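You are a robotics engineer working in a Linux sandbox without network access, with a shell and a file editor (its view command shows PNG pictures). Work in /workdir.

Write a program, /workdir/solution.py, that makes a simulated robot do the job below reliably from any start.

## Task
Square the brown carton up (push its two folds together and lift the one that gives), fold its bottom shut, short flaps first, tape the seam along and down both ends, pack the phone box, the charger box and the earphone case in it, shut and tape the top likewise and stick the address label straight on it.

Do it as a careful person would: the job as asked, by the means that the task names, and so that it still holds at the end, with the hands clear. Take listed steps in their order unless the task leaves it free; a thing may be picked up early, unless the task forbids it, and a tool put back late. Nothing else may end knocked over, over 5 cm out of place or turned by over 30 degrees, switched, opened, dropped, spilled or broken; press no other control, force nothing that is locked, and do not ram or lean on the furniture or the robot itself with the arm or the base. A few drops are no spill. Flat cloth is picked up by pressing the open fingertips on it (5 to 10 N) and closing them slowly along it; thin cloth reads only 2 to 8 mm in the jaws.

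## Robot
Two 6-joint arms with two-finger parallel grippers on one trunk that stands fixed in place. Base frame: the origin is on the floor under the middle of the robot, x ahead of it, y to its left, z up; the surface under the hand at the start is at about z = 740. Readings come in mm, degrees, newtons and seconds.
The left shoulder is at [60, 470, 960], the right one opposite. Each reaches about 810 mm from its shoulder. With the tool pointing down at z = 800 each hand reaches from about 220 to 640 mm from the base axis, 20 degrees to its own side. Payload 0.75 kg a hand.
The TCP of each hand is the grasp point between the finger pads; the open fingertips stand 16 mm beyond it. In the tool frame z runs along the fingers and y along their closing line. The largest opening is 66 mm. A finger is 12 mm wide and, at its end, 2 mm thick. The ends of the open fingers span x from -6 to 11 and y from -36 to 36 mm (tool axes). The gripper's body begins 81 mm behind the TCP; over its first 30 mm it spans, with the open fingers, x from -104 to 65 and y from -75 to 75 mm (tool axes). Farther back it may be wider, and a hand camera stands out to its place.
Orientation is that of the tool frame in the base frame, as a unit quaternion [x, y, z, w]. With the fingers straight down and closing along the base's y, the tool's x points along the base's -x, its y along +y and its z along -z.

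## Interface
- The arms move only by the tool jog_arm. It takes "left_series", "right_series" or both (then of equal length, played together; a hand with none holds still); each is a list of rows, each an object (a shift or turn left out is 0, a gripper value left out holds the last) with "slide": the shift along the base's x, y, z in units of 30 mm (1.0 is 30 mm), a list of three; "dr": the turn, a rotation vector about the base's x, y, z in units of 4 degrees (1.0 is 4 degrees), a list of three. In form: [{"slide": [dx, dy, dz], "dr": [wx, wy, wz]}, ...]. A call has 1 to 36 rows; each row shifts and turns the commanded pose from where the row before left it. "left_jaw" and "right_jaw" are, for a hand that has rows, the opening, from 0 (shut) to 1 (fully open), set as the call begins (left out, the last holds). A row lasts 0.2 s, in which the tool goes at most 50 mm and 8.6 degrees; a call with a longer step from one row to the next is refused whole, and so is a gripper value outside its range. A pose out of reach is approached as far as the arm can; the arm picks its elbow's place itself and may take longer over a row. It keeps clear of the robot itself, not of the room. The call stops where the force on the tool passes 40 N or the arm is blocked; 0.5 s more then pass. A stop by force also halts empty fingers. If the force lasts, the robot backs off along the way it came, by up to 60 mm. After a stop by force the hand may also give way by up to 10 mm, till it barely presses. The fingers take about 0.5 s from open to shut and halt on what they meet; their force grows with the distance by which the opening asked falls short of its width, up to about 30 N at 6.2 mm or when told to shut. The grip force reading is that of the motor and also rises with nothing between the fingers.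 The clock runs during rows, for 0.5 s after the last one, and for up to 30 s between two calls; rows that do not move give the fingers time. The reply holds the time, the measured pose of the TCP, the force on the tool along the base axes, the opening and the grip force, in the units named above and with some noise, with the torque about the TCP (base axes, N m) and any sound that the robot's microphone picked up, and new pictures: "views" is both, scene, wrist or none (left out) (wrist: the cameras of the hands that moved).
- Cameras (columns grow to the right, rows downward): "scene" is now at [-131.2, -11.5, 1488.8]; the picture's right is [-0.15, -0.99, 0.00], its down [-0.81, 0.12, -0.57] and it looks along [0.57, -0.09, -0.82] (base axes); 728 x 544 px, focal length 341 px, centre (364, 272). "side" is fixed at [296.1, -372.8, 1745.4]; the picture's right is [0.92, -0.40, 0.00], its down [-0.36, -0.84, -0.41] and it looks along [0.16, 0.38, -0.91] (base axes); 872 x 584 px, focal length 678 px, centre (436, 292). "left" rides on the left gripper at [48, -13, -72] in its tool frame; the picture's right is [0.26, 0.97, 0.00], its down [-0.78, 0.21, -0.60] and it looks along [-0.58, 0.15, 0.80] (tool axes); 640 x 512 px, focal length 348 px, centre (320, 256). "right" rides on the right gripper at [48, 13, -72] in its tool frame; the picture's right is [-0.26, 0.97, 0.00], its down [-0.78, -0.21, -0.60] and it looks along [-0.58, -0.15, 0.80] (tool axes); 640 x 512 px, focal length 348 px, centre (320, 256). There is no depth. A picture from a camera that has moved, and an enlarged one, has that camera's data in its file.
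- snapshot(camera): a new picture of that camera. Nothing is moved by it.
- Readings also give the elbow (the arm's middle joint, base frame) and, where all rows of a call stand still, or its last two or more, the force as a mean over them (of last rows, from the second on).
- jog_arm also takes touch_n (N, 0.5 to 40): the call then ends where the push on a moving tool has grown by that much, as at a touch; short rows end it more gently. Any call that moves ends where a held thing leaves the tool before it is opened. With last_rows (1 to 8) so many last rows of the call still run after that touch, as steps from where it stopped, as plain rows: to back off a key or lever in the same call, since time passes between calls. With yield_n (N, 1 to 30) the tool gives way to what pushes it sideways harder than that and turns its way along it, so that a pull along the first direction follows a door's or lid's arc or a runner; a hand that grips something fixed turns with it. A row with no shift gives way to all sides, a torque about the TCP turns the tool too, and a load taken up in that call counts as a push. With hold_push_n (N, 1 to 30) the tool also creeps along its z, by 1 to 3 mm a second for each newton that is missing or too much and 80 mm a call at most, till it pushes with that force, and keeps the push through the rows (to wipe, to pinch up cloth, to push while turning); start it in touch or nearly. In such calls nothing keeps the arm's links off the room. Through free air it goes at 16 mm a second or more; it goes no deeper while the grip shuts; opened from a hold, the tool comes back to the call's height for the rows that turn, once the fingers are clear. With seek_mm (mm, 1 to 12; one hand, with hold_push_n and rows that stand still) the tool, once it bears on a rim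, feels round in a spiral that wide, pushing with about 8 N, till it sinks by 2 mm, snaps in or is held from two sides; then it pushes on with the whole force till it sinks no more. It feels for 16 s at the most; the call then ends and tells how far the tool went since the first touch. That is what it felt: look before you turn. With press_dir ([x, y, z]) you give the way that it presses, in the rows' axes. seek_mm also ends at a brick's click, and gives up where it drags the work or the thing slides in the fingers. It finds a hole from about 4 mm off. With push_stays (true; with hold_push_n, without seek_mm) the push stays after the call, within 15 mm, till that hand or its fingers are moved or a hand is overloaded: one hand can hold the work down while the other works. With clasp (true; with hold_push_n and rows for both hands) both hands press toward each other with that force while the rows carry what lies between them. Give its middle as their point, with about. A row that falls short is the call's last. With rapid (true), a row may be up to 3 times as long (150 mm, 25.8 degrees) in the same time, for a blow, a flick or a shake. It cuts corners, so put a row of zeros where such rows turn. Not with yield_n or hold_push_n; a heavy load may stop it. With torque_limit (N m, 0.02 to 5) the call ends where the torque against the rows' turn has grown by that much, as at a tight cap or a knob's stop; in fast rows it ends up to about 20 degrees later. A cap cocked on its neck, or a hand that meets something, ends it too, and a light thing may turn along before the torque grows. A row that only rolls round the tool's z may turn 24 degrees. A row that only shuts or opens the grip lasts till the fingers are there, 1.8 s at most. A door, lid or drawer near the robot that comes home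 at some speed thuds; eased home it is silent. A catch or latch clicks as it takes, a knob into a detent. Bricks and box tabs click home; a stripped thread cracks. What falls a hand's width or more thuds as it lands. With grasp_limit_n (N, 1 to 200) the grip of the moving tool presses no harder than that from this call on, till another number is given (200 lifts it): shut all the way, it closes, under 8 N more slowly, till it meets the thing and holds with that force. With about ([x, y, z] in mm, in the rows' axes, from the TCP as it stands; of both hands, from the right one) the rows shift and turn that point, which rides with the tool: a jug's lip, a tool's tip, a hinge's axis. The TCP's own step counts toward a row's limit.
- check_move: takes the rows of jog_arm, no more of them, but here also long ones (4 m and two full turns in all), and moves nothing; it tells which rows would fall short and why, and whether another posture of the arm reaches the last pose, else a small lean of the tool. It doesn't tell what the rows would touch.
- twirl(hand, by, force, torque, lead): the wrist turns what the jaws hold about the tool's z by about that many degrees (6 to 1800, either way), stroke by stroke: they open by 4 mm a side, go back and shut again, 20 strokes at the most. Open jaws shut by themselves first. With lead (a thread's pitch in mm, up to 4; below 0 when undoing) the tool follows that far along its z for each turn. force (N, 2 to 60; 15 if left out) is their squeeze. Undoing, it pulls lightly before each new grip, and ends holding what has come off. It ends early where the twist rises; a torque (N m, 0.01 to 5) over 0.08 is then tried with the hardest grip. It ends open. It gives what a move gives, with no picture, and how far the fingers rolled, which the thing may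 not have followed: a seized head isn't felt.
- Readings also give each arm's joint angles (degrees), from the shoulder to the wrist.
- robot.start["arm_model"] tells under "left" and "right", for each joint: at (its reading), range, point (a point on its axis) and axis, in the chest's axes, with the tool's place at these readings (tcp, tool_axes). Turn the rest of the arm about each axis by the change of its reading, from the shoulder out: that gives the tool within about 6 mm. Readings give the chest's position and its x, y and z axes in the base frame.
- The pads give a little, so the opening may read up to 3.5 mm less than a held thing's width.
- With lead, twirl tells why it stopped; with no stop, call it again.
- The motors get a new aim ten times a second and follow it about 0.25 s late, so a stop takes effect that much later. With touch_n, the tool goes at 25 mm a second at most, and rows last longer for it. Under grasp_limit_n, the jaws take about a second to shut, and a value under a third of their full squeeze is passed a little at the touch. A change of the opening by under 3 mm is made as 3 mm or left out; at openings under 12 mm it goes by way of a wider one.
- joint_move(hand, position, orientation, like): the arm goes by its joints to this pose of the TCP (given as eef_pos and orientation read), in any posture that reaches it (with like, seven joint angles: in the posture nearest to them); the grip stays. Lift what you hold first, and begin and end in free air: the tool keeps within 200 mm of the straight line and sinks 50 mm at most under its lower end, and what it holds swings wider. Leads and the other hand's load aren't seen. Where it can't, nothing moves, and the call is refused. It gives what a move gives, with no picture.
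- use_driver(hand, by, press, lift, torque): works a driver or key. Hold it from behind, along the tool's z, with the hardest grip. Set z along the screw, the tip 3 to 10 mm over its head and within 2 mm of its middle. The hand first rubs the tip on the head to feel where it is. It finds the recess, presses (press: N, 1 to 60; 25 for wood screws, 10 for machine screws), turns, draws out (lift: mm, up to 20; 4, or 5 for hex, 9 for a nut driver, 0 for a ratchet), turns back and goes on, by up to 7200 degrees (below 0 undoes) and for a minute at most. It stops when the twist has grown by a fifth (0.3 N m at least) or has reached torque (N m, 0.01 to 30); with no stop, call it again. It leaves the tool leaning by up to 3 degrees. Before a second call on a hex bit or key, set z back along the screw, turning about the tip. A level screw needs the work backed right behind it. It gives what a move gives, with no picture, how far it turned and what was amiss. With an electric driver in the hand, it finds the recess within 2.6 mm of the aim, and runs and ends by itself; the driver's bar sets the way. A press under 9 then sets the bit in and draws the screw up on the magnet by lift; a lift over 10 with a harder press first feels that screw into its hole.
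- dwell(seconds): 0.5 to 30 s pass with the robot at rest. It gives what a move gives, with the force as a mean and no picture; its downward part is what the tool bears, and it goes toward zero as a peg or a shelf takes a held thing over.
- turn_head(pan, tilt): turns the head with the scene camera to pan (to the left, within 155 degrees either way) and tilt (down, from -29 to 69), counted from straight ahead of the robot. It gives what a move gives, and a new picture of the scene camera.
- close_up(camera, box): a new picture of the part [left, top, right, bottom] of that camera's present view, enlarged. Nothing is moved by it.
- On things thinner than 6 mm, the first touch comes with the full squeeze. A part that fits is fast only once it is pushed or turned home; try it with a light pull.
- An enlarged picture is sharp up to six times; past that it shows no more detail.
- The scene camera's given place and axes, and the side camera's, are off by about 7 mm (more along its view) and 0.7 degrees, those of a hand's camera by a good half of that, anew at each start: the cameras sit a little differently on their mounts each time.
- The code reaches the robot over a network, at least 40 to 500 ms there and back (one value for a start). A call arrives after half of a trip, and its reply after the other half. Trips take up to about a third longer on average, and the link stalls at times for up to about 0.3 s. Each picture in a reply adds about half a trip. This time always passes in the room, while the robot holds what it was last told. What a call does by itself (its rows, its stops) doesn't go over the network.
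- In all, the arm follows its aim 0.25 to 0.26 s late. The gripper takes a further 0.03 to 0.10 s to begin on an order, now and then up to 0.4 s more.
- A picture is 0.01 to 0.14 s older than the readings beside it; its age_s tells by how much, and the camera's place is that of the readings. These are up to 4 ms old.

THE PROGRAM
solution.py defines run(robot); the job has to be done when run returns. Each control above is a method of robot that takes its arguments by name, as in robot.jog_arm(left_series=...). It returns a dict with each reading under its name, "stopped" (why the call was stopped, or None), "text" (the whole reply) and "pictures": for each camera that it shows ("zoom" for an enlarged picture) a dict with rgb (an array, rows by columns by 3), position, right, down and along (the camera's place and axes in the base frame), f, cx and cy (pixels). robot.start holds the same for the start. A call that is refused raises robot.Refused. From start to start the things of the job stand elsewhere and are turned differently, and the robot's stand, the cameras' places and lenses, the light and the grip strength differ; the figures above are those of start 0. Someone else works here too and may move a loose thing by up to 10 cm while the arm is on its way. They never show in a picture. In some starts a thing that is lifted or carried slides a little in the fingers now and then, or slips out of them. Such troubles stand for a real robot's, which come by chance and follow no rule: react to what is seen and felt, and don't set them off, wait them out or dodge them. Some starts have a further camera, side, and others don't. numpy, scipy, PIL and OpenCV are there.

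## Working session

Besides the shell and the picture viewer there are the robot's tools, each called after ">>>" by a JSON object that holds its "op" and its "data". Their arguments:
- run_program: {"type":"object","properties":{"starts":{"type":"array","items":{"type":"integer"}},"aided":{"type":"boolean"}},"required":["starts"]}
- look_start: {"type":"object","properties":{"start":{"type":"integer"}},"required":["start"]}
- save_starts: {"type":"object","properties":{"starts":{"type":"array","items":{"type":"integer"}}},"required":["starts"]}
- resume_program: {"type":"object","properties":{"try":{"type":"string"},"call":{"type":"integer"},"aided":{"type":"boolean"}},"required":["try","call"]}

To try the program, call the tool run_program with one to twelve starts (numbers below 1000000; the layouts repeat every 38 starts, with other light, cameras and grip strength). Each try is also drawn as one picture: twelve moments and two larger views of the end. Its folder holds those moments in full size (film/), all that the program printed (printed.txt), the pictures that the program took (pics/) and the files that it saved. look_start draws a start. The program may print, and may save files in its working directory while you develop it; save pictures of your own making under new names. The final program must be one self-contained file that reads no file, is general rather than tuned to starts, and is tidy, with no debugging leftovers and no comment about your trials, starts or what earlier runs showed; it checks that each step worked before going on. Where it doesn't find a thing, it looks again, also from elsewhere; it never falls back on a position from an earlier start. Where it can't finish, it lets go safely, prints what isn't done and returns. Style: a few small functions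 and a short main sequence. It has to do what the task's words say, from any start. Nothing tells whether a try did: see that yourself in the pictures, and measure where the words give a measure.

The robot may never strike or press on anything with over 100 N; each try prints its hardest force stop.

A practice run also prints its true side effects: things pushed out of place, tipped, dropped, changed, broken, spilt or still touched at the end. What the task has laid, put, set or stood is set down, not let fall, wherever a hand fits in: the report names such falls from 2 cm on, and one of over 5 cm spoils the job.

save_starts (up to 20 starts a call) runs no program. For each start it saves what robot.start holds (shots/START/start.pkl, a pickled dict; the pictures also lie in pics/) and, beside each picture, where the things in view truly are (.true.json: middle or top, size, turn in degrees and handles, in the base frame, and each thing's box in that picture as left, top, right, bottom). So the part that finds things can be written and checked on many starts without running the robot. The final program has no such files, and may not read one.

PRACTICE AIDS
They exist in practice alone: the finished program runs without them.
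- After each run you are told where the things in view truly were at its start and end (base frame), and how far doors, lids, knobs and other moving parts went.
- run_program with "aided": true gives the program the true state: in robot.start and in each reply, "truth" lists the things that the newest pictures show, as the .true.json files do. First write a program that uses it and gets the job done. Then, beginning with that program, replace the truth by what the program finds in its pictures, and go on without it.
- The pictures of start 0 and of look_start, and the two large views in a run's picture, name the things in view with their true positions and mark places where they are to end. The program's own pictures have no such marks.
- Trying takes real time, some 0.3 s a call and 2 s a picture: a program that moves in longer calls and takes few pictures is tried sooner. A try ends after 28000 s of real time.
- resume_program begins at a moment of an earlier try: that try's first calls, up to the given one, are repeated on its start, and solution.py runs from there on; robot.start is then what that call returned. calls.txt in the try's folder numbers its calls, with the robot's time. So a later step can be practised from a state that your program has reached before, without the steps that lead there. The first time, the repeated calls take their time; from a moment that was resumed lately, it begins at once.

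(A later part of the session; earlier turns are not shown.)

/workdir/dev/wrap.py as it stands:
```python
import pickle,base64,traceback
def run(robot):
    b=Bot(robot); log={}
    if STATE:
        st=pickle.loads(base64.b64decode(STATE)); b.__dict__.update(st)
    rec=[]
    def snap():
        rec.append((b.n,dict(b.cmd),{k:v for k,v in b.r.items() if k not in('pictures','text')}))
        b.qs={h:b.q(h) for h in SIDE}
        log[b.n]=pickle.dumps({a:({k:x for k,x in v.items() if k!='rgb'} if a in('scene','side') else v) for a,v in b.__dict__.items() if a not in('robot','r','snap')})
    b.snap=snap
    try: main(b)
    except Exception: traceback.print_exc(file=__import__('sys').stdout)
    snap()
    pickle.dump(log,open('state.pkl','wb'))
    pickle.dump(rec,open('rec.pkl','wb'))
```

```bash
cd /workdir; cat src/tape.py src/flip.py src/label.py src/job.py
```

```text
# ---------------------------------------------------------------- taping

GUN_WEIGHT, ROLLER, LEG = 5.0, 12.0, 52.0
GUN_GRIP, GUN_TAIL, GUN_LEAN = GUN_HANDLE + 48 * X, GUN_HANDLE - 24 * X, 41
GUN_BALLS = [(vec(-8, 8, 0), 32), (GUN_HUB, 60)]
END_WALL = LONG / 2 + CARD + ROLLER


def raised_gun(gun, angle):
    """The gun with its handle raised by angle and swung round, its roller still on the table."""
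    R = turn(Z, 0.6 * angle) @ gun.R @ turn(Y, angle)
    return Pose(gun.p + gun.R[:, 0] * -1.4 * angle + Z * (8 * sin(angle) + GUN_HEIGHT * (cos(angle) - 1)), R)


def gun_lift(arm, gun):
    """The fingertips' path from round the handle of the lying gun till it stands steeply.

    Held out flat, the gun would droop in the jaws; this way it turns in them only till the hand's angle suits the stroke.
    """
    def fingertips(angle, roll, lean):
        p, R, _ = raised_gun(gun, angle)
        hand = R @ turn(X, roll) @ frame(X * sin(lean) - Z * cos(lean), y=-Y)
        return Pose(p + R @ (GUN_GRIP - 3 * Z) + hand @ FINGERTIPS.p, hand)

    for roll, lean in product((0, 4, 8, 12), (30, 26, 22, 34)):
        path = [fingertips(angle, roll, min(lean + angle, GUN_LEAN)) for angle in range(0, 71, 10)]
        if all(map(arm.reaches, path)):
            break
    return path


def take_gun(rig):
    """Picks the tape gun up; gives how it lay, and the path along which it was raised."""
    hand = rig.right
    for _ in range(4):
        gun = rig.scene.gun
        rig.swing({hand: hand.raised(shifted(gun_lift(hand, gun)[0], 110 * X), 170)}, jaws={hand: 66})
        if confirm(rig, hand, 'tape gun', gun.p + gun.R @ GUN_HUB, gun.R[:, 0]):
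            gun, (grip, *path) = rig.scene.gun, gun_lift(hand, rig.scene.gun)
            rig.swing({hand: shifted(grip, 30 * Z - 80 * grip.R[:, 2])})
            rig.reach({hand: shifted(grip, -50 * grip.R[:, 2])})
            rig.reach({hand: grip}, speed=15)
            rig.grip(hand, 0); rig.show('gripped',hand)
            if abs(hand.width - 21) < 6:
                rig.scene.gun = None
                rig.move({hand: path}, speed=10)
                hand.hold(shifted(raised_gun(gun, 70), -hand.lag()), GUN_WEIGHT, GUN_BALLS)
                return gun, [grip, *path]
            let_go_of_gun(rig, grip)
        find(rig, 'tape gun', gun.p + gun.R @ GUN_HUB)
    raise Trouble('the tape gun cannot be picked up')


def let_go_of_gun(rig, grip):
    rig.grip(rig.right, 66)
    rig.move({rig.right: [shifted(grip, -70 * grip.R[:, 2]), shifted(grip, 80 * Z - 110 * grip.R[:, 2])]})


def carrying(low, high):
    """The gun's path between standing on the table and hanging beside the carton, on which it stays too steep to droop."""
    sweep = (yaw_of(high.R[:, 2]) - yaw_of(low.R[:, 2])) % 360
    turned = high._replace(R=turn(Z, -sweep) @ high.R)
    return [Pose(at_height(low.p + (high.p - low.p) * part ** 1.5, ramp(part, 0, low.p[2], 0.1, low.p[2] + 35, 0.7, high.p[2])),
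                 turn(Z, sweep * part) @ blend(low, turned, part).R) for part in np.linspace(0, 1, 11)]


def return_gun(rig, gun, path, high):
    hand = rig.right
    rig.move({hand: carrying(shifted(hand.holding_at(path[-1]), 5 * Z), high)[::-1]})
    hand.release()
    rig.move({hand: path[::-1]}, speed=10, rest=2)
    rig.scene.gun = gun
    let_go_of_gun(rig, path[0])


def hoisting(gun, flip, lean, drag):
    """The fingertips' path from round the tail of the lying gun till it stands on its roller, pivoting in the jaws."""
    def fingertips(angle):
        R = leaning(-along, lean * max(0, 1 - angle / 88), y=cross(Z, along) * flip)
        edge = tail + along * (length - drag * min(1, angle / 32))
        return Pose(edge + turn(cross(Z, along), angle) @ (24 * Z - length * along) + R @ FINGERTIPS.p, R)

    along, tail, length = level(yaw_of(gun.R[:, 0])), at_height(gun.p + gun.R @ GUN_TAIL, TABLE), ROLLER - GUN_TAIL[0]
    return [fingertips(angle) for angle in range(0, 97, 8)]


def plan_hoist(rig, gun, flip):
    hand, others = rig.right, [rig.scene.carton, *rig.scene.feeder, *rig.scene.goods.values()]
    paths = (hoisting(gun, flip, lean, drag) for drag in range(0, 241, 40) for lean in (25, 10, 38, -5, -20))
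    return next((path for path in paths if all(hand.reaches(pose) and hand.clearance(pose, others, 50) > 5 for pose in path)), None)


def hoist_home(rig, gun):
    """Lets the gun hang from its tail, and lays it back where it belongs, the right side up."""
    hand, over = rig.right, round(gun.R[2, 2])
    plans = ((plan_hoist(rig, gun, flip), plan_hoist(rig, rig.scene.gun_home, flip * over)) for flip in (1, -1))
    up, down = next(filter(all, plans), (None, None))
    if not up:
        raise Trouble('the tape gun has fallen out of reach')
    rig.swing({hand: shifted(up[0], -90 * up[0].R[:, 2])}, jaws={hand: 50})
    rig.reach({hand: shifted(up[0], -40 * up[0].R[:, 2])})
    rig.move({hand: up[0]}, speed=10)
    rig.grip(hand, 0); rig.show('tail',hand)
    rig.scene.gun = None
    hand.hold(hand.pose, GUN_WEIGHT, [(190 * Z, 60)])
    rig.move({hand: up + [shifted(up[-1], 25 * Z)]}, speed=12); hsee(rig,'up')
    rig.swing({hand: shifted(down[-1], 25 * Z)}); hsee(rig,'over')
    rig.move({hand: down[::-1]}, speed=12, rest=2); hsee(rig,'down')
    hand.release()
    let_go_of_gun(rig, down[0])


def bring_gun_home(rig):
    for _ in range(4):
        gun, home = find_fallen_gun(rig), rig.scene.gun_home
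        if norm(gun.p - home.p) < 35 and norm(turn_between(gun.R, home.R)) < 12:
            return find(rig, 'tape gun', gun.p + gun.R @ GUN_HUB)
        hoist_home(rig, gun)
    raise Trouble('the tape gun cannot be laid back')


def slipped(gun, values):
    """The held gun's pose after it has turned about the place where it is gripped, and slid."""
    R = gun.R @ rotation(values[:3])
    return Pose(gun.p + gun.R @ (GUN_GRIP + values[3:]) - R @ GUN_GRIP, R)


def match_gun(views, gun):
    """How far the gun has turned and slid from this pose; its roll, which shows best, is matched first."""
    def model(values, eye):
        return gun_at(slipped(gun, values), eye)

    def with_roll_in_place(droop):
        values = np.r_[droop * Y, ZERO]
        scores = agreement(views, model, values, 4, slides @ gun.R.T)
        return Match(values + np.r_[ZERO, slides[scores.argmax()]], scores.max())

    slides = np.array(list(product(steps(16, 4), steps(12, 4), steps(12, 4))))
    guesses = sorted(map(with_roll_in_place, range(-12, 31, 3)), key=lambda guess: -guess.score)
    return max((refine(views, model, guess.values, vec(2, 5, 2, 6, 4, 4)) for guess in guesses[:4]), key=lambda match: match.score)


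def sight_gun(rig):
    """Looks how the gun sits in the hand: it droops as it is lifted, and may slide."""
    hand = rig.right
    for _ in range(3):
        views = [look_at(rig, rig.head, hand.pose.p + hand.pose.R @ GUN_HUB, 200), look(rig, rig.left.camera)]
        match = match_gun(views, hand.pose)
        if match.score > SURE['held gun']:
            hand.hold(slipped(hand.pose, match.values), GUN_WEIGHT, GUN_BALLS)
            return
    raise Trouble('the tape gun is not in the hand')


def beside_seam(box):
    """The left hand's shut fingers on the far long flap, clear of the gun."""
    far = cross(box.along, Z)
    toward = unit(far + 0.7 * box.along)
    return Pose(box.top + far * 52 + box.along * 20 + 6 * Z, leaning(toward, 45, x=toward))


class Stroke:
    """The roller's run over a carton: up one end wall, along the seam and down the other."""

    def __init__(self, rig, box, press):
        self.rig, self.press, self.aside, self.stop = rig, press, 0.0, None
        self.axes = np.c_[box.along, cross(Z, box.along), Z]
        self.origin = box.top + Z * CARD / 2

    def pose(self, along, up, tilt, ahead=0.0, down=0.0):
        """The roller this far along the seam and above the shut flaps, the handle tilted forward, pressing."""
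        R = self.axes @ frame(Y, x=-Z * cos(tilt) - X * sin(tilt))
        return Pose(self.origin + self.axes @ vec(along, self.aside, up), R, self.axes @ vec(ahead, 0, -down))

    def place(self):
        """Where the roller is: along the seam, across it and above the flaps."""
        return (self.rig.right.pose.p - self.origin) @ self.axes

    def go(self, *stops):
        """Moves through some stops; tells what was heard."""
        self.rig.heard.clear()
        self.stop = stops[-1]
        self.rig.move({self.rig.right: [self.pose(*stop) for stop in stops]}, speed=10); gsee(self.rig,np.round(stops[-1]),self.rig.scene.box)
        return self.rig.heard

    def roll(self, along):
        """Rolls on along the top; the roller runs where it points, so it is steered back to the seam."""
        self.aside = float(np.clip(self.aside - 0.7 * self.place()[1], -18, 18))
        self.go((along, ROLLER, ramp(along, -95, -25, -50, 0, 20, 15, 100, 42), 1, self.press))

    def lay(self, *places):
        for along in places:
            self.origin = self.origin + Z * 0.8 * (self.place()[2] - ROLLER)
            self.roll(along)

    def climb(self):
        """Lays the first leg, rolls over the edge and lays half of the seam."""
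        press = 0.85 * self.press
        self.go((-150, 15, -24), (-END_WALL - 27, -LEG, -40), (-END_WALL - 15, -LEG, -46))
        self.rig.settle(self.rig.right)
        self.go((-END_WALL, -LEG, -46), (-END_WALL, -LEG, -46, press))
        self.origin = self.origin + self.axes[:, 0] * (self.place()[0] + END_WALL)
        self.go((-END_WALL, -25, -44, press), (-END_WALL, -8, -35, press))
        wall = self.place()[0]
        for up in range(-2, 26, 3):
            self.go((-END_WALL, up, -35, ramp(up, -2, press, 4, 5)))
            if self.place()[0] > wall + 9:
                break
        self.lay(*(along for along in (-95, -70, -45, -15) if along > self.place()[0]))

    def finish(self):
        """Rolls on till the roller drops over the far edge, lays the second leg and cuts the tape."""
        press = 0.85 * self.press
        self.lay(15, 45, 72, 95)
        for along in range(101, 170, 6):
            self.roll(along)
            if self.place()[2] < ROLLER - 7:
                break
        self.aside = 0.0
        self.go((END_WALL + 5, -4, 48, 0, 1), (END_WALL + 3, -18, 53))
        self.go((END_WALL, -18, 53, -press, 1))
        wall = self.place()[0]
        self.go((wall, -LEG, 53, -press))
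        for tilt in range(46, 28, -4):
            if 'snap' in self.go((wall, -LEG, tilt, -press)):
                break

    def leave(self):
        """Takes the roller off the carton and up."""
        if self.stop:
            (along, _, up), tilt = self.place(), self.stop[2]
            out = math.copysign(1, along)
            if up < 0:
                self.go((along + 10 * out, up, tilt), (along + 26 * out, up, 32 * out), (along + 24 * out, 0, 30 * out))
            self.go((along, 42, 0.45 * tilt))


def tape_seam(rig, press):
    """Tapes the seam that the left hand holds shut, and lays the gun back."""
    (left, right), box = rig.arms, rig.scene.box
    stroke = Stroke(rig, box, press)
    gun, path = take_gun(rig)
    beside = stroke.pose(-150, 36, -12)
    try:
        rig.move({right: carrying(right.target, beside)})
        sight_gun(rig)
        stroke.climb()
        press_on(rig, beside_seam(box), 0)
        stroke.finish()
    finally:
        if right.load:
            stroke.leave()
            rig.move({left: shifted(left.target, 80 * Z)})
            rig.retire(left)
            return_gun(rig, gun, path, beside)


def shows_tape(view, points, across):
    """Whether it is redder just beside all the points than the card is farther out, on both sides."""
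    rows = np.array([[point + across * aside for aside in (-13, 13, -36, 36)] for point in points])
    shade = cv2.GaussianBlur(np.log(view.rgb + np.float32(12)) @ np.float32((1.5, -1, 0)), (0, 0), 2)
    shades = cv2.remap(shade, np.float32(view.pixels(rows)), None, cv2.INTER_LINEAR); pr('   tape',(shades[:, :2] - shades[:, 2:]).min(1)*100)
    return (shades[:, :2] - shades[:, 2:]).min() > 0.055


def is_taped(rig):
    """Looks whether tape lies along the shut seam and down both ends."""
    box = find_box(rig, rig.scene.box._replace(flaps=SHUT, taped=True))
    across = cross(Z, box.along)
    seen = [shows_tape(look_at(rig, rig.head, box.top, 150), [box.top + box.along * x for x in steps(100, 13)], across)]
    for arm in rig.arms:
        end = box.top + box.along * arm.side * (LONG / 2 + CARD)
        rig.swing({arm: arm.camera.aiming(end + unit(box.along * arm.side + arm.homeward(end)) * 170 + 110 * Z, end - 25 * Z)}, jaws={arm: 66})
        seen.append(shows_tape(look(rig, arm.camera), [end - Z * depth for depth in (14, 23, 32)], across))
        rig.retire(arm)
    return all(seen)


def seal(rig, fold):
    """Shuts the upper flaps, which fold gets ready, and tapes them."""
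    def shut_by():
        return min(rig.scene.box.flaps[1::2])

    presses = [12, 11, 9]
    while shut_by() < 76 or not is_taped(rig):
        if not presses:
            raise Trouble('the tape does not stick')
        if rig.scene.box.taped:
            find_box(rig, rig.scene.box._replace(taped=False))
        if shut_by() < 45:
            fold(rig)
        elif shut_by() < 76:
            push_long_flaps(rig, *rig.arms)
        hold_shut(rig)
        tape_seam(rig, presses.pop())
# ---------------------------------------------------------------- turning over

FORK = 44.0     # the opening with which a hand takes an upright edge of the carton


def turn_over(rig):
    """Takes the carton by two opposite upright edges, rolls it over their diagonal and sets it down again."""
    box = rig.scene.box
    far = cross(box.along, Z)
    corner, bisector = box.along * (LONG / 2 + CARD) + far * (SHORT / 2 + CARD), unit(box.along + far)
    start, high, end = box.top[2] - 58, TABLE + 225, TABLE + 60

    def hands(height, part, force=0.0, out=0.0):
        R, pitch = turn(corner, -180 * part), ramp(part, 0, 28, 1, -35)
        return {arm: Pose(at_height(box.top, height) + R @ (corner - bisector * (FORK / 2 - out)) * arm.side,
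                          R @ frame(-unit(corner) * arm.side * cos(pitch) - Z * sin(pitch), x=Z), -R @ unit(corner) * arm.side * force)
                for arm in rig.arms}

    rig.swing(hands(start + 40, 0, out=60), jaws={arm: FORK for arm in rig.arms})
    rig.reach(hands(start, 0, out=15)); rig.show('near')
    rig.move(in_step([hands(start, 0), hands(start, 0, 7)]), speed=6, rest=2); fsee(rig,'clasp')
    rig.move(in_step([hands(high, part, 7) for part in np.linspace(0, 1, 13)] + [hands(end + 20, 1, 7)]), speed=12); fsee(rig,'low')
    rig.move(hands(end - 4, 1, 7), speed=6); fsee(rig,'down')
    rig.move(in_step([hands(end, 1), hands(end + 5, 1, out=45), hands(end + 120, 1, out=70)]), speed=12); fsee(rig,'free')
    box = Box(at_height(box.top, TABLE + CARD / 2 + WALL), turn(corner, 180) @ box.along)
    rig.scene.note_box(box)
    find_box(rig, box, 40, 16)
# ---------------------------------------------------------------- label

PINCHED = SIZES['label'][0] / 2 - 14        # how far from its middle the fingertips take the label
# The left hand on the label's free end: which way up it is, how far it is swung round in the label's plane, and its slope.
Pinch = namedtuple('Pinch', 'roll swing slope')


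def on_label(pinch, point, along, slope):
    """The fingertips at a point of the label, whose end they hold bent up by slope."""
    across = cross(Z, along)
    return Pose(point, turn(across, slope) @ turn(Z, pinch.swing) @ frame(along, x=across * pinch.roll))


def peeling(pinch, label):
    """The left hand's poses before the label's free end, round it, and having drawn the label off."""
    at = on_label(pinch, label.centre + Z * label.size[2] - label.along * PINCHED, label.along, pinch.slope)
    return shifted(at, -26 * label.along), at, shifted(at, -30 * label.along + 40 * Z), shifted(at, -35 * label.along + 120 * Z)


def label_place(box):
    return box.top + Z * CARD / 2 + cross(Z, box.along) * 28


def laying(pinch, box, height=0.0, back=0.0):
    slope = math.degrees(math.asin(min(0.7, 0.42 / cos(pinch.swing))))
    return on_label(pinch, label_place(box) + box.along * (PINCHED + back) + Z * height, -box.along, slope)


def choose_pinch(rig):
    """The flattest way to take the label that keeps the hand off the carton and serves to lay it, too."""
    hand, scene = rig.left, rig.scene
    options = map(Pinch._make, product((1, -1), range(-60, 31, 10), range(20, 61, 5)))
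    for pinch in sorted(options, key=lambda pinch: pinch.slope + 0.4 * abs(pinch.swing)):
        poses = peeling(pinch, scene.label)
        if (all(map(hand.reaches, (*poses, laying(pinch, scene.box), laying(pinch, scene.box, 100, 60))))
                and min(hand.clearance(pose, [scene.carton], 36) for pose in poses) > 12):
            return pinch
    raise Trouble('the label is out of reach')


def take_label(rig):
    hand = rig.left
    for _ in range(4):
        label, pinch = rig.scene.label, choose_pinch(rig); 'DRY' in globals() or print(pinch)
        rig.swing({hand: hand.raised(peeling(pinch, label)[0], 80)}, jaws={hand: 50})
        if confirm(rig, hand, 'label', label.centre, label.along):
            before, at, *off = peeling(pinch, rig.scene.label)
            rig.reach({hand: before}, jaws={hand: 36})
            rig.reach({hand: at}, speed=10); lsee(rig,'at')
            rig.grip(hand, 0)
            rig.move({hand: off[0]}, speed=6); lsee(rig,'pull')
            rig.move({hand: off[1]}, speed=10); lsee(rig,'off')
            return pinch
        find(rig, 'label', label.centre)
    raise Trouble('the label cannot be picked up')


def dab(rig, box, places):
    """Presses the label on with the right hand's fingertips, at these places along it."""
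    def pose(along, height=0.0, force=0.0):
        return Pose(label_place(box) + box.along * along + Z * (height + 2), leaning(-box.along, 25, x=-box.along), -force * Z)

    for along in places:
        if norm(rig.right.target.p - pose(along).p) > 60:
            rig.swing({rig.right: pose(along, 60)}, jaws={rig.right: 36})
        rig.reach({rig.right: pose(along, 12)}, speed=15)
        rig.move({rig.right: [pose(along, 0, 2), pose(along, 0, 7), pose(along, 0, 7), pose(along), pose(along, 12)]}, speed=8)


def lay_label(rig, pinch):
    """Lets the label's hanging end down on the carton, and presses it on from there."""
    left, box = rig.left, rig.scene.box
    rig.swing({left: laying(pinch, box, 110)})
    rig.reach({left: laying(pinch, box, 75)}); lsee(rig,'over')
    rig.move({left: [laying(pinch, box, *stop) for stop in ((50, 10), (30, 4), (10, 1))]}, speed=8); lsee(rig,'10')
    dab(rig, box, (-49, -35, -21, -7)); lsee(rig,'dabbed')
    rig.move({left: laying(pinch, box, 16, 1)}, jaws={left: 14}, rest=3)
    rig.move({left: laying(pinch, box, 18, 45)}, speed=6); lsee(rig,'out')
    rig.move({left: laying(pinch, box, 100, 60)})
    dab(rig, box, (7, 21, 35, 49)); lsee(rig,'done')


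def label_on(rig, box):
    """Looks whether the label lies straight on the carton."""
    def model(values, eye):
        return block(vec(*values[:2], box.top[2] + CARD / 2), (*SIZES['label'][:2], 0), turn(Z, values[2]), 5)

    guess = vec(*label_place(box)[:2], yaw_of(box.along))
    values = make_sure(rig, 'label', box.top, 160, lambda views: locate(views, model, [guess], (30, 30), 25, 4)); pr('label',values-guess)
    return abs(wrap(values[2] - guess[2])) < 6


def stick_label(rig):
    find(rig, 'label', rig.scene.label.centre)
    lay_label(rig, take_label(rig))
    if not label_on(rig, find_box(rig, rig.scene.box)):
        raise Trouble('the label is not straight')
# ---------------------------------------------------------------- the job

def let_go(rig):
    """Sets down what the hands still hold, and draws them back from what they touch."""
    for arm in rig.arms:
        with suppress(Trouble):
            if arm.load:
                rig.feel({arm: -Z}, most=arm.pose.p[2] - TABLE)
        arm.release()
        with suppress(Trouble):
            rig.move({arm: arm.pose}, jaws={arm: max(30, arm.width + 12)}, rest=3, grasp_limit_n=200)
            if arm.pose.p[2] < TABLE + 260:
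                rig.move({arm: arm.raised(shifted(arm.pose, -45 * arm.pose.R[:, 2]), 40)}, speed=15)
    with suppress(Trouble):
        rig.retire()


def look_again(rig):
    """Finds the carton after trouble, and brings the tape gun back if it was dropped."""
    scene = rig.scene
    if scene.box:
        find_box(rig, scene.box._replace(taped=False))
    elif scene.carton:
        find_loose_carton(rig)
        for name in STOWAGE:
            find(rig, name, scene.goods[name].centre if name in scene.goods else None)
    if scene.gun_home is not scene.gun:
        bring_gun_home(rig)


def attempt(rig, step):
    """Tells whether a step worked; after trouble it is taken up again from what is then seen."""
    for retry in range(4):
        try:
            if retry:
                look_again(rig)
            step(rig)
            return True
        except Trouble as trouble:
            print(f'Trouble: {trouble}'); dev_trouble(rig,trouble)
            let_go(rig)
    return False


STEPS = {
    'calibrate the arms': calibrate,
    'find the things': survey,
    'square the carton up': square_up,
    'shut and tape its bottom': lambda rig: seal(rig, fold_bottom),
    'turn it over': turn_over,
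    **{f'pack the {name}': partial(pack_good, name=name) for name in STOWAGE},
    'shut and tape its top': lambda rig: seal(rig, fold_top),
    'stick the label on': stick_label,
}


def run(robot):
    rig = Rig(robot)
    for done, step in enumerate(STEPS.values()):
        if not attempt(rig, step):
            print('Not done: ' + ', '.join(list(STEPS)[done:]))
            return
    print('The carton is packed, taped and labelled.')
```

```bash
cd /workdir; cat x/fake.py; cat x/util.py; cat x/wrap.py; cat x/m1.py; cat dry.py
```

```text
W={}
def stub(f): G[f.__name__[1:]]=f
@stub
def _calibrate(b): pass
@stub
def _survey(b): b.retire(); b.scene=W['scene']
@stub
def _find(b,k,near=None):
    if k in W: b.scene.note(k,(*W[k].centre[:2],yaw_of(W[k].along)+90*(W[k].size[0]<W[k].size[1])))
@stub
def _confirm(*a): return True
@hook
def _put_down(old,b,k,grip): W[k]=grip.good; old(b,k,grip)
@hook
def _drag_paths(old,arm,stops): W['flat']=stops[-1]; return old(arm,stops)
@stub
def _find_flat(b):
    if 'flat' in W: b.scene.note_tube(*(W['flat'][0]-75*W['flat'][1])[:2],yaw_of(W['flat'][1]),2)
@stub
def _find_tube(b): t=b.scene.tube._replace(opening=92); b.scene.note_tube(*roof_of(t)[:2],yaw_of(t.along),92)
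@stub
def _lies_in_carton(b,k): b.swing({b.left:b.left.camera.aiming(at_height(b.scene.box.top+45*b.scene.box.along,1050),at_height(b.scene.box.top,FLOOR))}); return True
@stub
def _find_box(b,box,*a,**k): b.scene.note_box(box); return box
@stub
def _sight_gun(b):
    if W.get('work') is not b.right.work: b.right.hold(slipped(b.right.pose,vec(0,float(os.environ.get('DROOP',0)),0,0,0,0)),5,GUN_BALLS); W['work']=b.right.work
@hook
def _Stroke(old,*a):
    s=old(*a); go=s.go
    s.place=lambda: (lambda p:p+X*20*(-2<p[2]<10 and p[0]<0)-Z*10*(p[0]>118))((s.rig.right.pose.p-s.origin)@s.axes)
    s.go=lambda *st:(go(*st),['rip'])[1]
    return s
@stub
def _shows_tape(*a): return True
@stub
def _label_on(b,box): return True
for k,v in STEPS.items():
    if getattr(v,'__name__','') in G: STEPS[k]=G[v.__name__]
@hook
def _clear_the_way(old,b):
    old(b); c=Clearing(b,b.scene); u=c.untidiness(b.scene.goods)
    if u: warn['untidy']=[(k[:4],'zone' if gap(g,c.in_use)<-2 else 'pack') for k,g in b.scene.goods.items() if gap(g,c.in_use)<-2 or not c.packable(k,b.scene.goods)]
from scipy.optimize import least_squares
import pickle,base64,traceback,sys,io,time
DEV=[]
def tv(x): return np.array(x,float)
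def fmt(x):
    if isinstance(x,(np.ndarray,tuple,list)): return '['+' '.join(fmt(v) for v in x)+']'
    return str(round(x)) if isinstance(x,(float,np.floating)) else str(x)
def pr(*a): print(' '.join(map(fmt,a)))
def true_flat(b):
    w=b.T['back wall']; a=level(yaw_of(w['axis'])-90)
    return at_height(tv(w['centre'])+a*75,TABLE),a
def true_box(b):
    c=b.T['brown carton']; f=tv(c['centre']); t=level(c['yaw']); th=b.T['left wall']['now']
    w=cross(Z,t); s=np.sign((tv(b.T['back wall']['centre'])-f)@w)
    m=f+s*w*76.6*sin(th)+t*75*cos(th)
    if t@(b.scene.box.along if b.scene.box else vec(-.3,1,0))<0: t=-t
    return at_height(m,TABLE),t,cross(Z,t)
def true_flaps(b):
    c,t,w=true_box(b); end='bottom' if b.T['left bottom flap']['pivot'][2]>b.T['left top flap']['pivot'][2] else 'top'
    F=[b.T[f'{h} {end} flap'] for h in('left','right','front','back') if f'{h} {end} flap' in b.T]
    return [max(F,key=lambda f:unit(at_height(tv(f['pivot'])-c,0))@d)['now'] for d in(t,w,-t,-w)]
def flaps(b,tag='',*a):
    if 'DRY' in globals() or not b.T: return
    c,t,w=true_box(b); pr(' ',b.n,tag,true_flaps(b),'th',b.T['left wall']['now'],(c+b.gauge)[:2],yaw_of(t),*a,*[x for a in b.arms if a.pose.p[2]<1000 for x in(a.name[0],np.c_[t,w,Z].T@a.lag(),norm(b.F(a)))])
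TN={'label':'address label','tape gun':'blue tape gun'}
def true_thing(T,k):
    t=T[TN.get(k,k)]; L,W,H=t['size']; return Thing(at_height(t['centre'],TABLE),level(t['yaw']+90*(W>L)),SIZES.get(k))
def true_scene(T):
    class B: pass
    B.T=T; lead=T.get('yellow test lead',{'centre':[325,386]})['centre']; s=Scene(); s.edge,s.mat=max(235,lead[0]-90),lead[1]-121
    s.goods={k:true_thing(T,k) for k in STOWAGE}; s.label=true_thing(T,'label'); s.carton=Thing(*true_flat(B),(370,248,12))
    g=T.get('blue tape gun',{'centre':[470,-500,769],'yaw':0}); G=turn(Z,g['yaw']); s.note_tube(*(s.carton.centre-75*s.carton.along)[:2],yaw_of(s.carton.along),2); s.gun=s.gun_home=Pose(tv(g['centre'])+G@vec(141.5,-50.5,0),G)
    return s
def true_gun(b,G0):
    t=b.T['blue tape gun']; c=tv(t['centre']); h=tv(t['handles'][0])
    def res(w):
        G=Rotation.from_rotvec(w).as_matrix()@G0; hz=math.hypot(G[0,0],G[1,0])
        return np.r_[c+G@vec(-93.8,-16.9,0)-h,2*(math.degrees(math.acos(np.clip(G[2,2],-1,1)))-t['tilt']),2*hz*wrap(yaw_of(G[:,0])-t['yaw']),w*10]
    G=Rotation.from_rotvec(least_squares(res,np.zeros(3)).x).as_matrix()@G0
    return Pose(c+G@vec(141.5,-50.5,0)+b.gauge,G)
def gsee(b,tag,box,end=None):
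    if 'DRY' in globals() or not b.T: return
    h=b.right; g=true_gun(b,h.pose.R); c,t,w=true_box(b); B=np.c_[t,w,Z]; c=c+b.gauge; c0=b.dev.setdefault(round(box.top[2]),c)
    pr(' ',b.n,tag,'r',B.T@(g.p-at_height(c,box.top[2]+2)),'al',yaw_of((-g.R[2,0],-g.R[:,0]@t)),'lag',B.T@h.lag(),'box',(B.T@(c-c0))[:2],' '.join(b.dev.pop('news',[])))
def fsee(b,tag):
    if 'DRY' in globals() or not b.T: return
    c=b.T['brown carton']; pr(' ',b.n,tag,tv(c['centre']),c['yaw'],c['tilt'],*[x for a in b.arms for x in (a.name[0],a.lag(),b.F(a),a.width)])
def psee(b,tag,name,box,arm):
    if 'DRY' in globals() or not b.T: return
    g=b.T[name]; c,t,w=true_box(b); B=np.c_[t,-w,Z]
    pr(' ',b.n,tag,name[:5],B.T@(tv(g['centre'])-c+TABLE*Z),'tilt',g['tilt'],'box',(B.T@(c+b.gauge-box.top))[:2],true_flaps(b),'lag',B.T@arm.lag(),arm.width)
def lsee(b,tag):
    if 'DRY' in globals() or not b.T: return
    t=b.T['address label']; L=b.left; c,a,w=true_box(b); B=np.c_[a,w,Z]
    pr(' ',b.n,tag,B.T@(tv(t['centre'])-c+TABLE*Z),'yaw',wrap(t['yaw']+90-yaw_of(a),180),'tilt',t['tilt'],t['foot_top_z'],'lag',L.lag(),L.width,*b.dev.pop('news',[]))
def hsee(b,tag):
    if 'DRY' in globals() or not b.T: return
    g=b.T['blue tape gun']; h=b.right; pr(' ',b.n,tag,tv(g['centre']),g['yaw'],g['tilt'],tv(g['handles'][0]),'hand',h.pose.p,h.lag(),b.F(h),h.width)
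def inlook(b,v,box):
    if 'DRY' in globals(): return
    o=[]
    for k in STOWAGE:
        places,contrast=contrasts(v,KINDS[k],box.top,(110,110)); o.append(100*contrast[np.all(np.abs((places-box.top[:2])@np.c_[box.along,cross(Z,box.along)][:2])<(85,52),axis=-1)].max())
    pr(' ',b.n,'inside',o); keep(b,'in',[v],args=(box,))
def packed(v):
    s=v.shot; return dict(s.picture,rgb=cv2.imencode('.png',v.rgb)[1],cam=s.camera.name,joints=s.joints,width=s.width,limbs=s.limbs)
def keep(b,tag,views,**k):
    if 'DRY' not in globals(): pickle.dump(dict(k,views=[packed(v) for v in views],T=dict(b.T),gauge=b.gauge,errors={c.name:c.errors for c in(b.head,b.left.camera,b.right.camera)}),open(f'v{b.n:03d}_{tag}.pkl','wb'))
def hook(f):
    name=f.__name__[1:]; old=globals()[name]; globals()[name]=lambda *a,**k:f(old,*a,**k)
if 'DRY' not in globals():
    @hook
    def _refine(old,views,*a,**k):
        m=old(views,*a,**k); b=DEV[0]
        if b.last is None or b.last[0] is not views or m.score>b.last[1].score or len(m.values)==8: b.last=views,m
        return m
    @hook
    def _match_gun(old,views,gun):
        m=old(views,gun); b=DEV[0]; e=[]
        if b.T:
            f=slipped(gun,m.values); g=true_gun(b,f.R); c,t,_=true_box(b); R=turn(Z,wrap(yaw_of(b.scene.box.along)-yaw_of(t))); g=Pose(at_height(b.scene.box.top,TABLE)+R@(g.p-b.gauge-c),R@g.R); e=['e',g.R.T@(f.p-g.p)]
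            keep(b,'gun',views,args=(gun,g,0))
        pr(b.n,'gun',m.values,m.score*100,*e); return m
    def thing_err(b,k):
        s=b.scene; t=s.label if k=='label' else s.goods.get(k) or Thing(s.gun.p-s.gun.R@vec(141.5,-50.5,0),s.gun.R[:,0],0)
        if TN.get(k,k) not in b.T: return ''
        g=true_thing(b.T,k); e=at_height(t.centre-g.centre,0)
        if k=='phone box' and not b.gauge.any(): b.gauge=e; pr('gauge',e)
        return np.r_[(e-b.gauge)[:2],wrap(yaw_of(t.along)-yaw_of(g.along),180)]
    @hook
    def _find(old,b,k,near=None):
        try: old(b,k,near)
        except Trouble: keep(b,k[:4],b.last[0]); raise
        e=thing_err(b,k); vs,m=b.last
        if len(e) and abs(e).max()>4 or len(vs)>1 or m.score<SURE[k]+.06: pr(b.n,'find',k,e,m.score*100,len(vs)); keep(b,k[:4],vs)
    @hook
    def _confirm(old,b,arm,k,*a):
        r=old(b,arm,k,*a); pr(b.n,'confirm',k[:4],arm.name[0],r,thing_err(b,k),b.last[1].score*100); keep(b,'c'+k[:4],b.last[0],args=a); return r
    @hook
    def _find_fallen_gun(old,b):
        try: g=old(b)
        finally: keep(b,'fallen',b.last[0],args=(b.scene.carton,))
        t=b.T.get('blue tape gun'); pr(b.n,'fallen',g.p+g.R@GUN_HANDLE,yaw_of(g.R[:,0]),g.R[2,2],*([tv(t['handles'][0]),t['yaw'],t['tilt']] if t else [])); return g
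    @hook
    def _find_loose_carton(old,b):
        try: old(b)
        finally: keep(b,'loose',b.last[0])
        pr(b.n,'loose',b.scene.box or b.scene.tube)
    @hook
    def _shows_tape(old,view,*a): keep(DEV[0],'tape',[view],args=a); return old(view,*a)
    @hook
    def _find_flat(old,b):
        old(b); f=b.scene.carton; pr(b.n,'flat',f.centre[:2],yaw_of(f.along),b.last[1].score*100,*(['e',(f.centre-true_flat(b)[0]-b.gauge)[:2],wrap(yaw_of(f.along)-yaw_of(true_flat(b)[1]))] if b.T else [])); return f
    @hook
    def _find_tube(old,b):
        t=b.scene.tube
        try: old(b); r=b.scene.tube
        finally: keep(b,'tube',b.last[0],args=(t,))
        c=b.T.get('brown carton'); pr(b.n,'tube',r[0][:2],yaw_of(r[1]),r[2],b.last[1].score*100,*(['true',b.T['left wall']['now']] if c else [])); return r
    @hook
    def _match_box(old,views,box,*a,**k):
        m=old(views,box,*a,**k); b=DEV[0]; v=m.values; keep(b,'box',views,args=(box,*a)); e=[]
        if b.T: c,t,w=true_box(b); e=['e',(v[:2]-(c+b.gauge)[:2]),wrap(v[2]-yaw_of(t)),'th',b.T['left wall']['now'],v[4:]-true_flaps(b)]
        pr(b.n,'box',v[:2],v[2],v[3],v[4:],m.score*100,*e); return m
def steps_of(b,*fs):
    for f in fs:
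        if 'DRY' not in globals(): print(f'== {b.n} {f.__name__} {b.r["time"]:.0f}s')
        f(b)
def dev_trouble(b,e):
    if 'DRY' in globals(): raise e
    print('RETRY',b.n,str(e)[:60],where(e)); b.show('at')
def job(b,first=0,last=99):
    for name,step in list(STEPS.items())[first:last]:
        if 'DRY' not in globals(): print(f'== {b.n} {name} {b.r["time"]:.0f}s')
        if not attempt(b,step): print('FAIL',b.n,name); return
np.set_printoptions(precision=1,suppress=True,linewidth=220)
class DevRig(Rig):
    def __init__(s,robot):
        s.T={}; s.n=0; s.log={}; s.rec=[]; s.dev={}; s.gauge=ZERO; s.last=None
        Rig.__init__(s,robot)
    def read(s,r):
        if 'left_width' in r: s.r={k:v for k,v in r.items() if k not in('pictures','truth')}
        for t in r.get('truth') or []: s.T[t['name'].replace('brown carton ','')]=t
        for l in r['text'].split('\n'):
            if l.startswith('heard'): s.dev.setdefault('news',[]).append(l[7:])
            if l.startswith('heard') and 'rip' not in l or 'out of reach' in l: print('TEXT',s.n,l[:200])
        if r.get('stopped'): print('STOP',s.n,r['stopped'][:110])
        return Rig.read(s,r)
    def snap(s):
        f=io.BytesIO(); Pk(f).dump({a:v for a,v in s.__dict__.items() if a not in('robot','log','rec','last')}); s.log[s.n]=f.getvalue()
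    def call(s,c,**k):
        if c!='jog_arm': s.snap()
        s.n+=1; r=Rig.call(s,c,**k)
        s.rec.append((s.n,[(a.goal,a.joints,a.aim,a.force,a.way,a.leads) for a in s.arms]))
        return r
    def play(s,*a,**k):
        s.snap(); Rig.play(s,*a,**k)
    def F(s,a): return vec(*s.r[a.name+'_wrist_force'])
    def show(s,tag='',*arms):
        if 'DRY' not in globals(): pr(' ',s.n,tag,*[x for a in arms or s.arms for x in(a.name[0],a.pose.p,'lag',a.lag(),s.F(a),a.width)])
    def zoom(s,P,h): 
        if 'DRY' not in globals(): look_at(s,s.head,P,h)
class Pk(pickle.Pickler):
    def persistent_id(s,o): return o.shape if isinstance(o,np.ndarray) and o.ndim==3 and o.size>1e5 else None
class Unp(pickle.Unpickler):
    def persistent_load(s,shape): return np.broadcast_to(np.uint8(0),shape)
    def find_class(s,m,n): return globals()[n] if m.split('.')[0] not in('numpy','builtins','collections','copyreg') else super().find_class(m,n)
def run(robot):
    import types
    sys.modules.setdefault(Arm.__module__,types.ModuleType(Arm.__module__))
    for k,v in list(globals().items()):
        if isinstance(v,type) and v.__module__==Arm.__module__: setattr(sys.modules[Arm.__module__],k,v)
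    b=DevRig(robot); DEV[:]=[b]
    if STATE:
        b.__dict__.update(Unp(io.BytesIO(base64.b64decode(STATE))).load())
        for k,v in Scene().__dict__.items(): b.scene.__dict__.setdefault(k,v)
        b.scene.gun_home=b.scene.gun_home or b.scene.gun
    out=sys.stdout
    if 'DRY' not in globals(): sys.stdout=open('log.txt','w',buffering=1)
    try: main(b)
    except Exception as e:
        if 'DRY' in globals(): raise
        print('FAIL',b.n,repr(e)[:120],where(e)); b.show('end')
    sys.stdout=out
    if 'DRY' not in globals():
        b.snap(); pickle.dump(b.log,open('state.pkl','wb')); pickle.dump(b.rec,open('rec.pkl','wb'))
        L=open('log.txt').read().split('\n'); print('\n'.join(L[-30:] if STATE else [l for l in L if l.startswith(('FAIL','STOP','RETRY'))]+L[-3:]))
def where(e): return ' < '.join(f'{f.name}:{f.lineno}' for f in traceback.extract_tb(e.__traceback__)[:0:-1] if f.name not in('<lambda>','play','call','steps_of','main'))
def main(b): job(b)
#!/usr/bin/env python3
"""kinematic dry run of solution.py (ideal arms, ideal perception): dry.py [layouts]"""
import sys,io,contextlib,pickle,os,traceback
os.chdir('/workdir'); sys.path.insert(0,'.'); from tab import truth
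G={'__name__':'sol','DRY':True}; exec(compile(open('solution.py').read(),'solution.py','exec'),G); globals().update({k:v for k,v in G.items() if k[0]!='_'})
exec(open('x/fake.py').read())
play=Rig.play; warn={}
def fake(s,tracks,jaws=None,**k):
    for arm,t in tracks.items():
        Q=np.array([q for q,f in t])
        if Q[:,4].min()<11 or Q[:,2].min()<44 or abs(Q[:,[3,5]]).max()>163:
            f=sys._getframe()
            while f.f_code.co_name in('fake','play','move','swing','reach','grip','settle','feel','retire','go','roll','leave'): f=f.f_back
            warn.setdefault(f'{arm.name[0]} {f.f_code.co_name}',f'{Q[:,2].min():.0f}/{Q[:,4].min():.0f}/{abs(Q[:,[3,5]]).max():.0f}')
    play(s,tracks,jaws,**k)
    for arm in s.arms: arm.joints=arm.goal
    for arm,w in (jaws or {}).items():
        arm.width=min(w,66); f=sys._getframe()
        while f and f.f_code.co_name not in('take','take_gun','take_label'): f=f.f_back
        if f and not w: arm.width=f.f_locals.get('width',21 if 'gun' in f.f_code.co_name else 0)
Rig.play=fake
for n in map(int,sys.argv[1:] or [25]):
    d=pickle.load(open(f'shots/{n}/start.pkl','rb')); T={k.replace('brown carton ',''):v for k,v in truth(n).items()}; warn.clear()
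    if 'back wall' not in T: c=T['brown carton']; T['back wall']={'axis':level(c['yaw']-90),'centre':tv(c['centre'])+150*level(c['yaw'])}
    W.clear(); W['scene']=true_scene(T)
    class Fake:
        class Refused(Exception): pass
        start=d
        def __getattr__(s,n): return lambda **k: dict(stopped=None,text='',pictures=dict(d['pictures'],zoom=d['pictures']['scene']))
    try: run(Fake()); r='ok'
    except Exception as e: r=repr(e)+' '+' < '.join(f'{f.name}:{f.lineno}' for f in traceback.extract_tb(e.__traceback__)[:2:-1] if f.name not in('<lambda>','steps_of'))
    print('dry',n,r,DEV[0].n,*[f'({k} {v})' for k,v in warn.items()],flush=True)
```

```bash
cd /workdir; cat v/base.py; cat x/load.py; ls runs | tail -30; grep -n "==" runs/125_start4/log.txt; ls runs/125_start4/*.pkl | tr '\n' ' '
```

```text
exec(open('/workdir/x/load.py').read())
import json,time
np.set_printoptions(precision=2)
class Body:
    def __init__(s,errors=None):
        s.left,s.right=s.arms=Arm('left'),Arm('right'); s.head=Camera('scene'); s.cams={c.name:c for c in(s.head,s.left.camera,s.right.camera)}
        for a in s.arms: a.joints=a.goal=np.zeros(6); a.width=66
        for k,e in (errors or {}).items():
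            s.cams[k].errors=e
            if s.cams[k].arm: s.cams[k].arm.offsets=e[6:]
    def view(s,p): return View(Shot(s.cams[p['cam']],dict(p,rgb=cv2.imdecode(p['rgb'],1) if p['rgb'].ndim<3 else p['rgb']),p['joints'],p['width'],p.get('limbs',[])))
def unp(f): return Unp(open(f,'rb')).load()
def tile(ims,cols,name='a',scale=1):
    h=max(i.shape[0] for i in ims); w=max(i.shape[1] for i in ims); M=np.zeros((h*-(-len(ims)//cols),w*cols,3),np.uint8)
    for k,i in enumerate(ims): M[k//cols*h:][:i.shape[0],k%cols*w:][:,:i.shape[1]]=i if i.ndim==3 else i[...,None]
    cv2.imwrite(f'/workdir/tmp/{name}.png',cv2.resize(M[...,::-1],None,fx=scale,fy=scale,interpolation=cv2.INTER_AREA))
def draw(v,shapes,gamma=.7,crop=None,size=None):
    im=(255*(v.rgb/255.)**gamma).astype(np.uint8); k=1; o=np.zeros(2)
    if crop is not None:
        c=v.pixels(crop[0]); h=crop[1]*v.f/norm(crop[0]-v.p); k=size/2/h; o=size/2-k*c
        im=cv2.warpAffine(im,np.c_[np.eye(2)*k,o],(size,size),flags=cv2.INTER_CUBIC)
    for sh,col in zip(shapes,[(255,0,0),(0,255,255),(255,0,255),(0,255,0),(255,255,0),(0,0,255)]*3):
        if not isinstance(sh,Shape): sh=sh[0](sh[1],v.p)
        for u in v.pixels(sh.points[in_sight(v,sh)])*k+o:
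            if abs(u).max()<3000: cv2.circle(im,tuple((u*16).round().astype(int)),16,col,-1,cv2.LINE_AA,4)
    return im
def survey_of(run,s):
    d=unp(f'/workdir/runs/{run}_start{s}/cal.pkl'); b=Body(d['errors']); return b,[b.view(p) for p in d['survey']],d['T']

def kept(run,s,pat):
    for f in sorted(glob.glob(f'/workdir/runs/{run}_start{s}/v{pat}.pkl')):
        d=unp(f); b=Body(d['errors']); b.T=d['T']; b.gauge=d['gauge']; b.args=d.get('args'); b.scene=Scene(); b.name=f.split('/')[-2][:3]+'_'+f.split('start')[-1][:-4]; yield b,[b.view(p) for p in d['views']]
import sys,pickle,io,glob,types,numpy as np
G={'__name__':'sol','DRY':1}
exec(''.join(open(f'/workdir/src/{n}.py').read()+'\n' for n in open('/workdir/src/ORDER').read().split())+open('/workdir/x/util.py').read()+'STATE=""\n'+open('/workdir/x/wrap.py').read(),G)
globals().update({k:v for k,v in G.items() if k!='__name__'})
def rec(run,s="*"): return Unp(open(glob.glob(f"/workdir/runs/{run:03d}_start{s}")[0]+"/rec.pkl","rb")).load()
sys.modules['<run_path>']=types.ModuleType('<run_path>')
def states(run,s="*"):
    log=pickle.load(open(glob.glob(f"/workdir/runs/{run:03d}_start{s}")[0]+"/state.pkl","rb"))
    return {n:Unp(io.BytesIO(v)).load() for n,v in log.items()}
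def jac(a,q):
    t0=a.tcp(q); J=[]
    for i in range(6):
        t=a.tcp(q+0.01*np.eye(6)[i]); J.append(np.r_[(t.p-t0.p)/1000,np.radians(turn_between(t0.R,t.R))]/np.radians(0.01))
    return np.array(J)
106_start6
106_start8
107_start0
108_start0
109_start0
110_start0
111_start0
112_start0
113_start0
114_start0
115_start0
116_start0
117_start0
118_start0
119_start0
120_start0
121_start12
121_start19
121_start28
121_start35
121_start4
121_start8
122_start4
123_start4
124_start4
125_start28
125_start35
125_start4
125_start8
126_start4
1:== 0 calibrate the arms 0s
2:== 49 find the things 87s
6:== 57 square the carton up 99s
12:== 131 shut and tape its bottom 324s
70:== 290 turn it over 730s
77:== 302 spread its top flaps 769s
82:== 327 pack the goods 819s
104:== 412 shut and tape its top 987s
174:== 574 stick the label on 1381s
runs/125_start4/rec.pkl runs/125_start4/state.pkl runs/125_start4/v054_earp.pkl runs/125_start4/v059_cearp.pkl runs/125_start4/v064_cearp.pkl runs/125_start4/v118_tube.pkl runs/125_start4/v131_box.pkl runs/125_start4/v143_box.pkl runs/125_start4/v155_box.pkl runs/125_start4/v169_box.pkl runs/125_start4/v184_box.pkl runs/125_start4/v193_box.pkl runs/125_start4/v202_box.pkl runs/125_start4/v212_box.pkl runs/125_start4/v223_box.pkl runs/125_start4/v225_ctape.pkl runs/125_start4/v236_gun.pkl runs/125_start4/v283_box.pkl runs/125_start4/v284_tape.pkl runs/125_start4/v286_tape.pkl runs/125_start4/v289_tape.pkl runs/125_start4/v302_box.pkl runs/125_start4/v327_box.pkl runs/125_start4/v330_cphon.pkl runs/125_start4/v332_cphon.pkl runs/125_start4/v351_box.pkl runs/125_start4/v354_cchar.pkl runs/125_start4/v359_cchar.pkl runs/125_start4/v375_box.pkl runs/125_start4/v380_earp.pkl runs/125_start4/v382_cearp.pkl runs/125_start4/v385_cearp.pkl runs/125_start4/v391_cearp.pkl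 runs/125_start4/v394_cearp.pkl runs/125_start4/v412_box.pkl runs/125_start4/v423_box.pkl runs/125_start4/v432_box.pkl runs/125_start4/v445_box.pkl runs/125_start4/v459_box.pkl runs/125_start4/v471_box.pkl runs/125_start4/v482_box.pkl runs/125_start4/v490_box.pkl runs/125_start4/v499_box.pkl runs/125_start4/v501_ctape.pkl runs/125_start4/v514_gun.pkl runs/125_start4/v567_box.pkl runs/125_start4/v568_tape.pkl runs/125_start4/v570_tape.pkl runs/125_start4/v573_tape.pkl runs/125_start4/v577_clabe.pkl runs/125_start4/v622_box.pkl 
```

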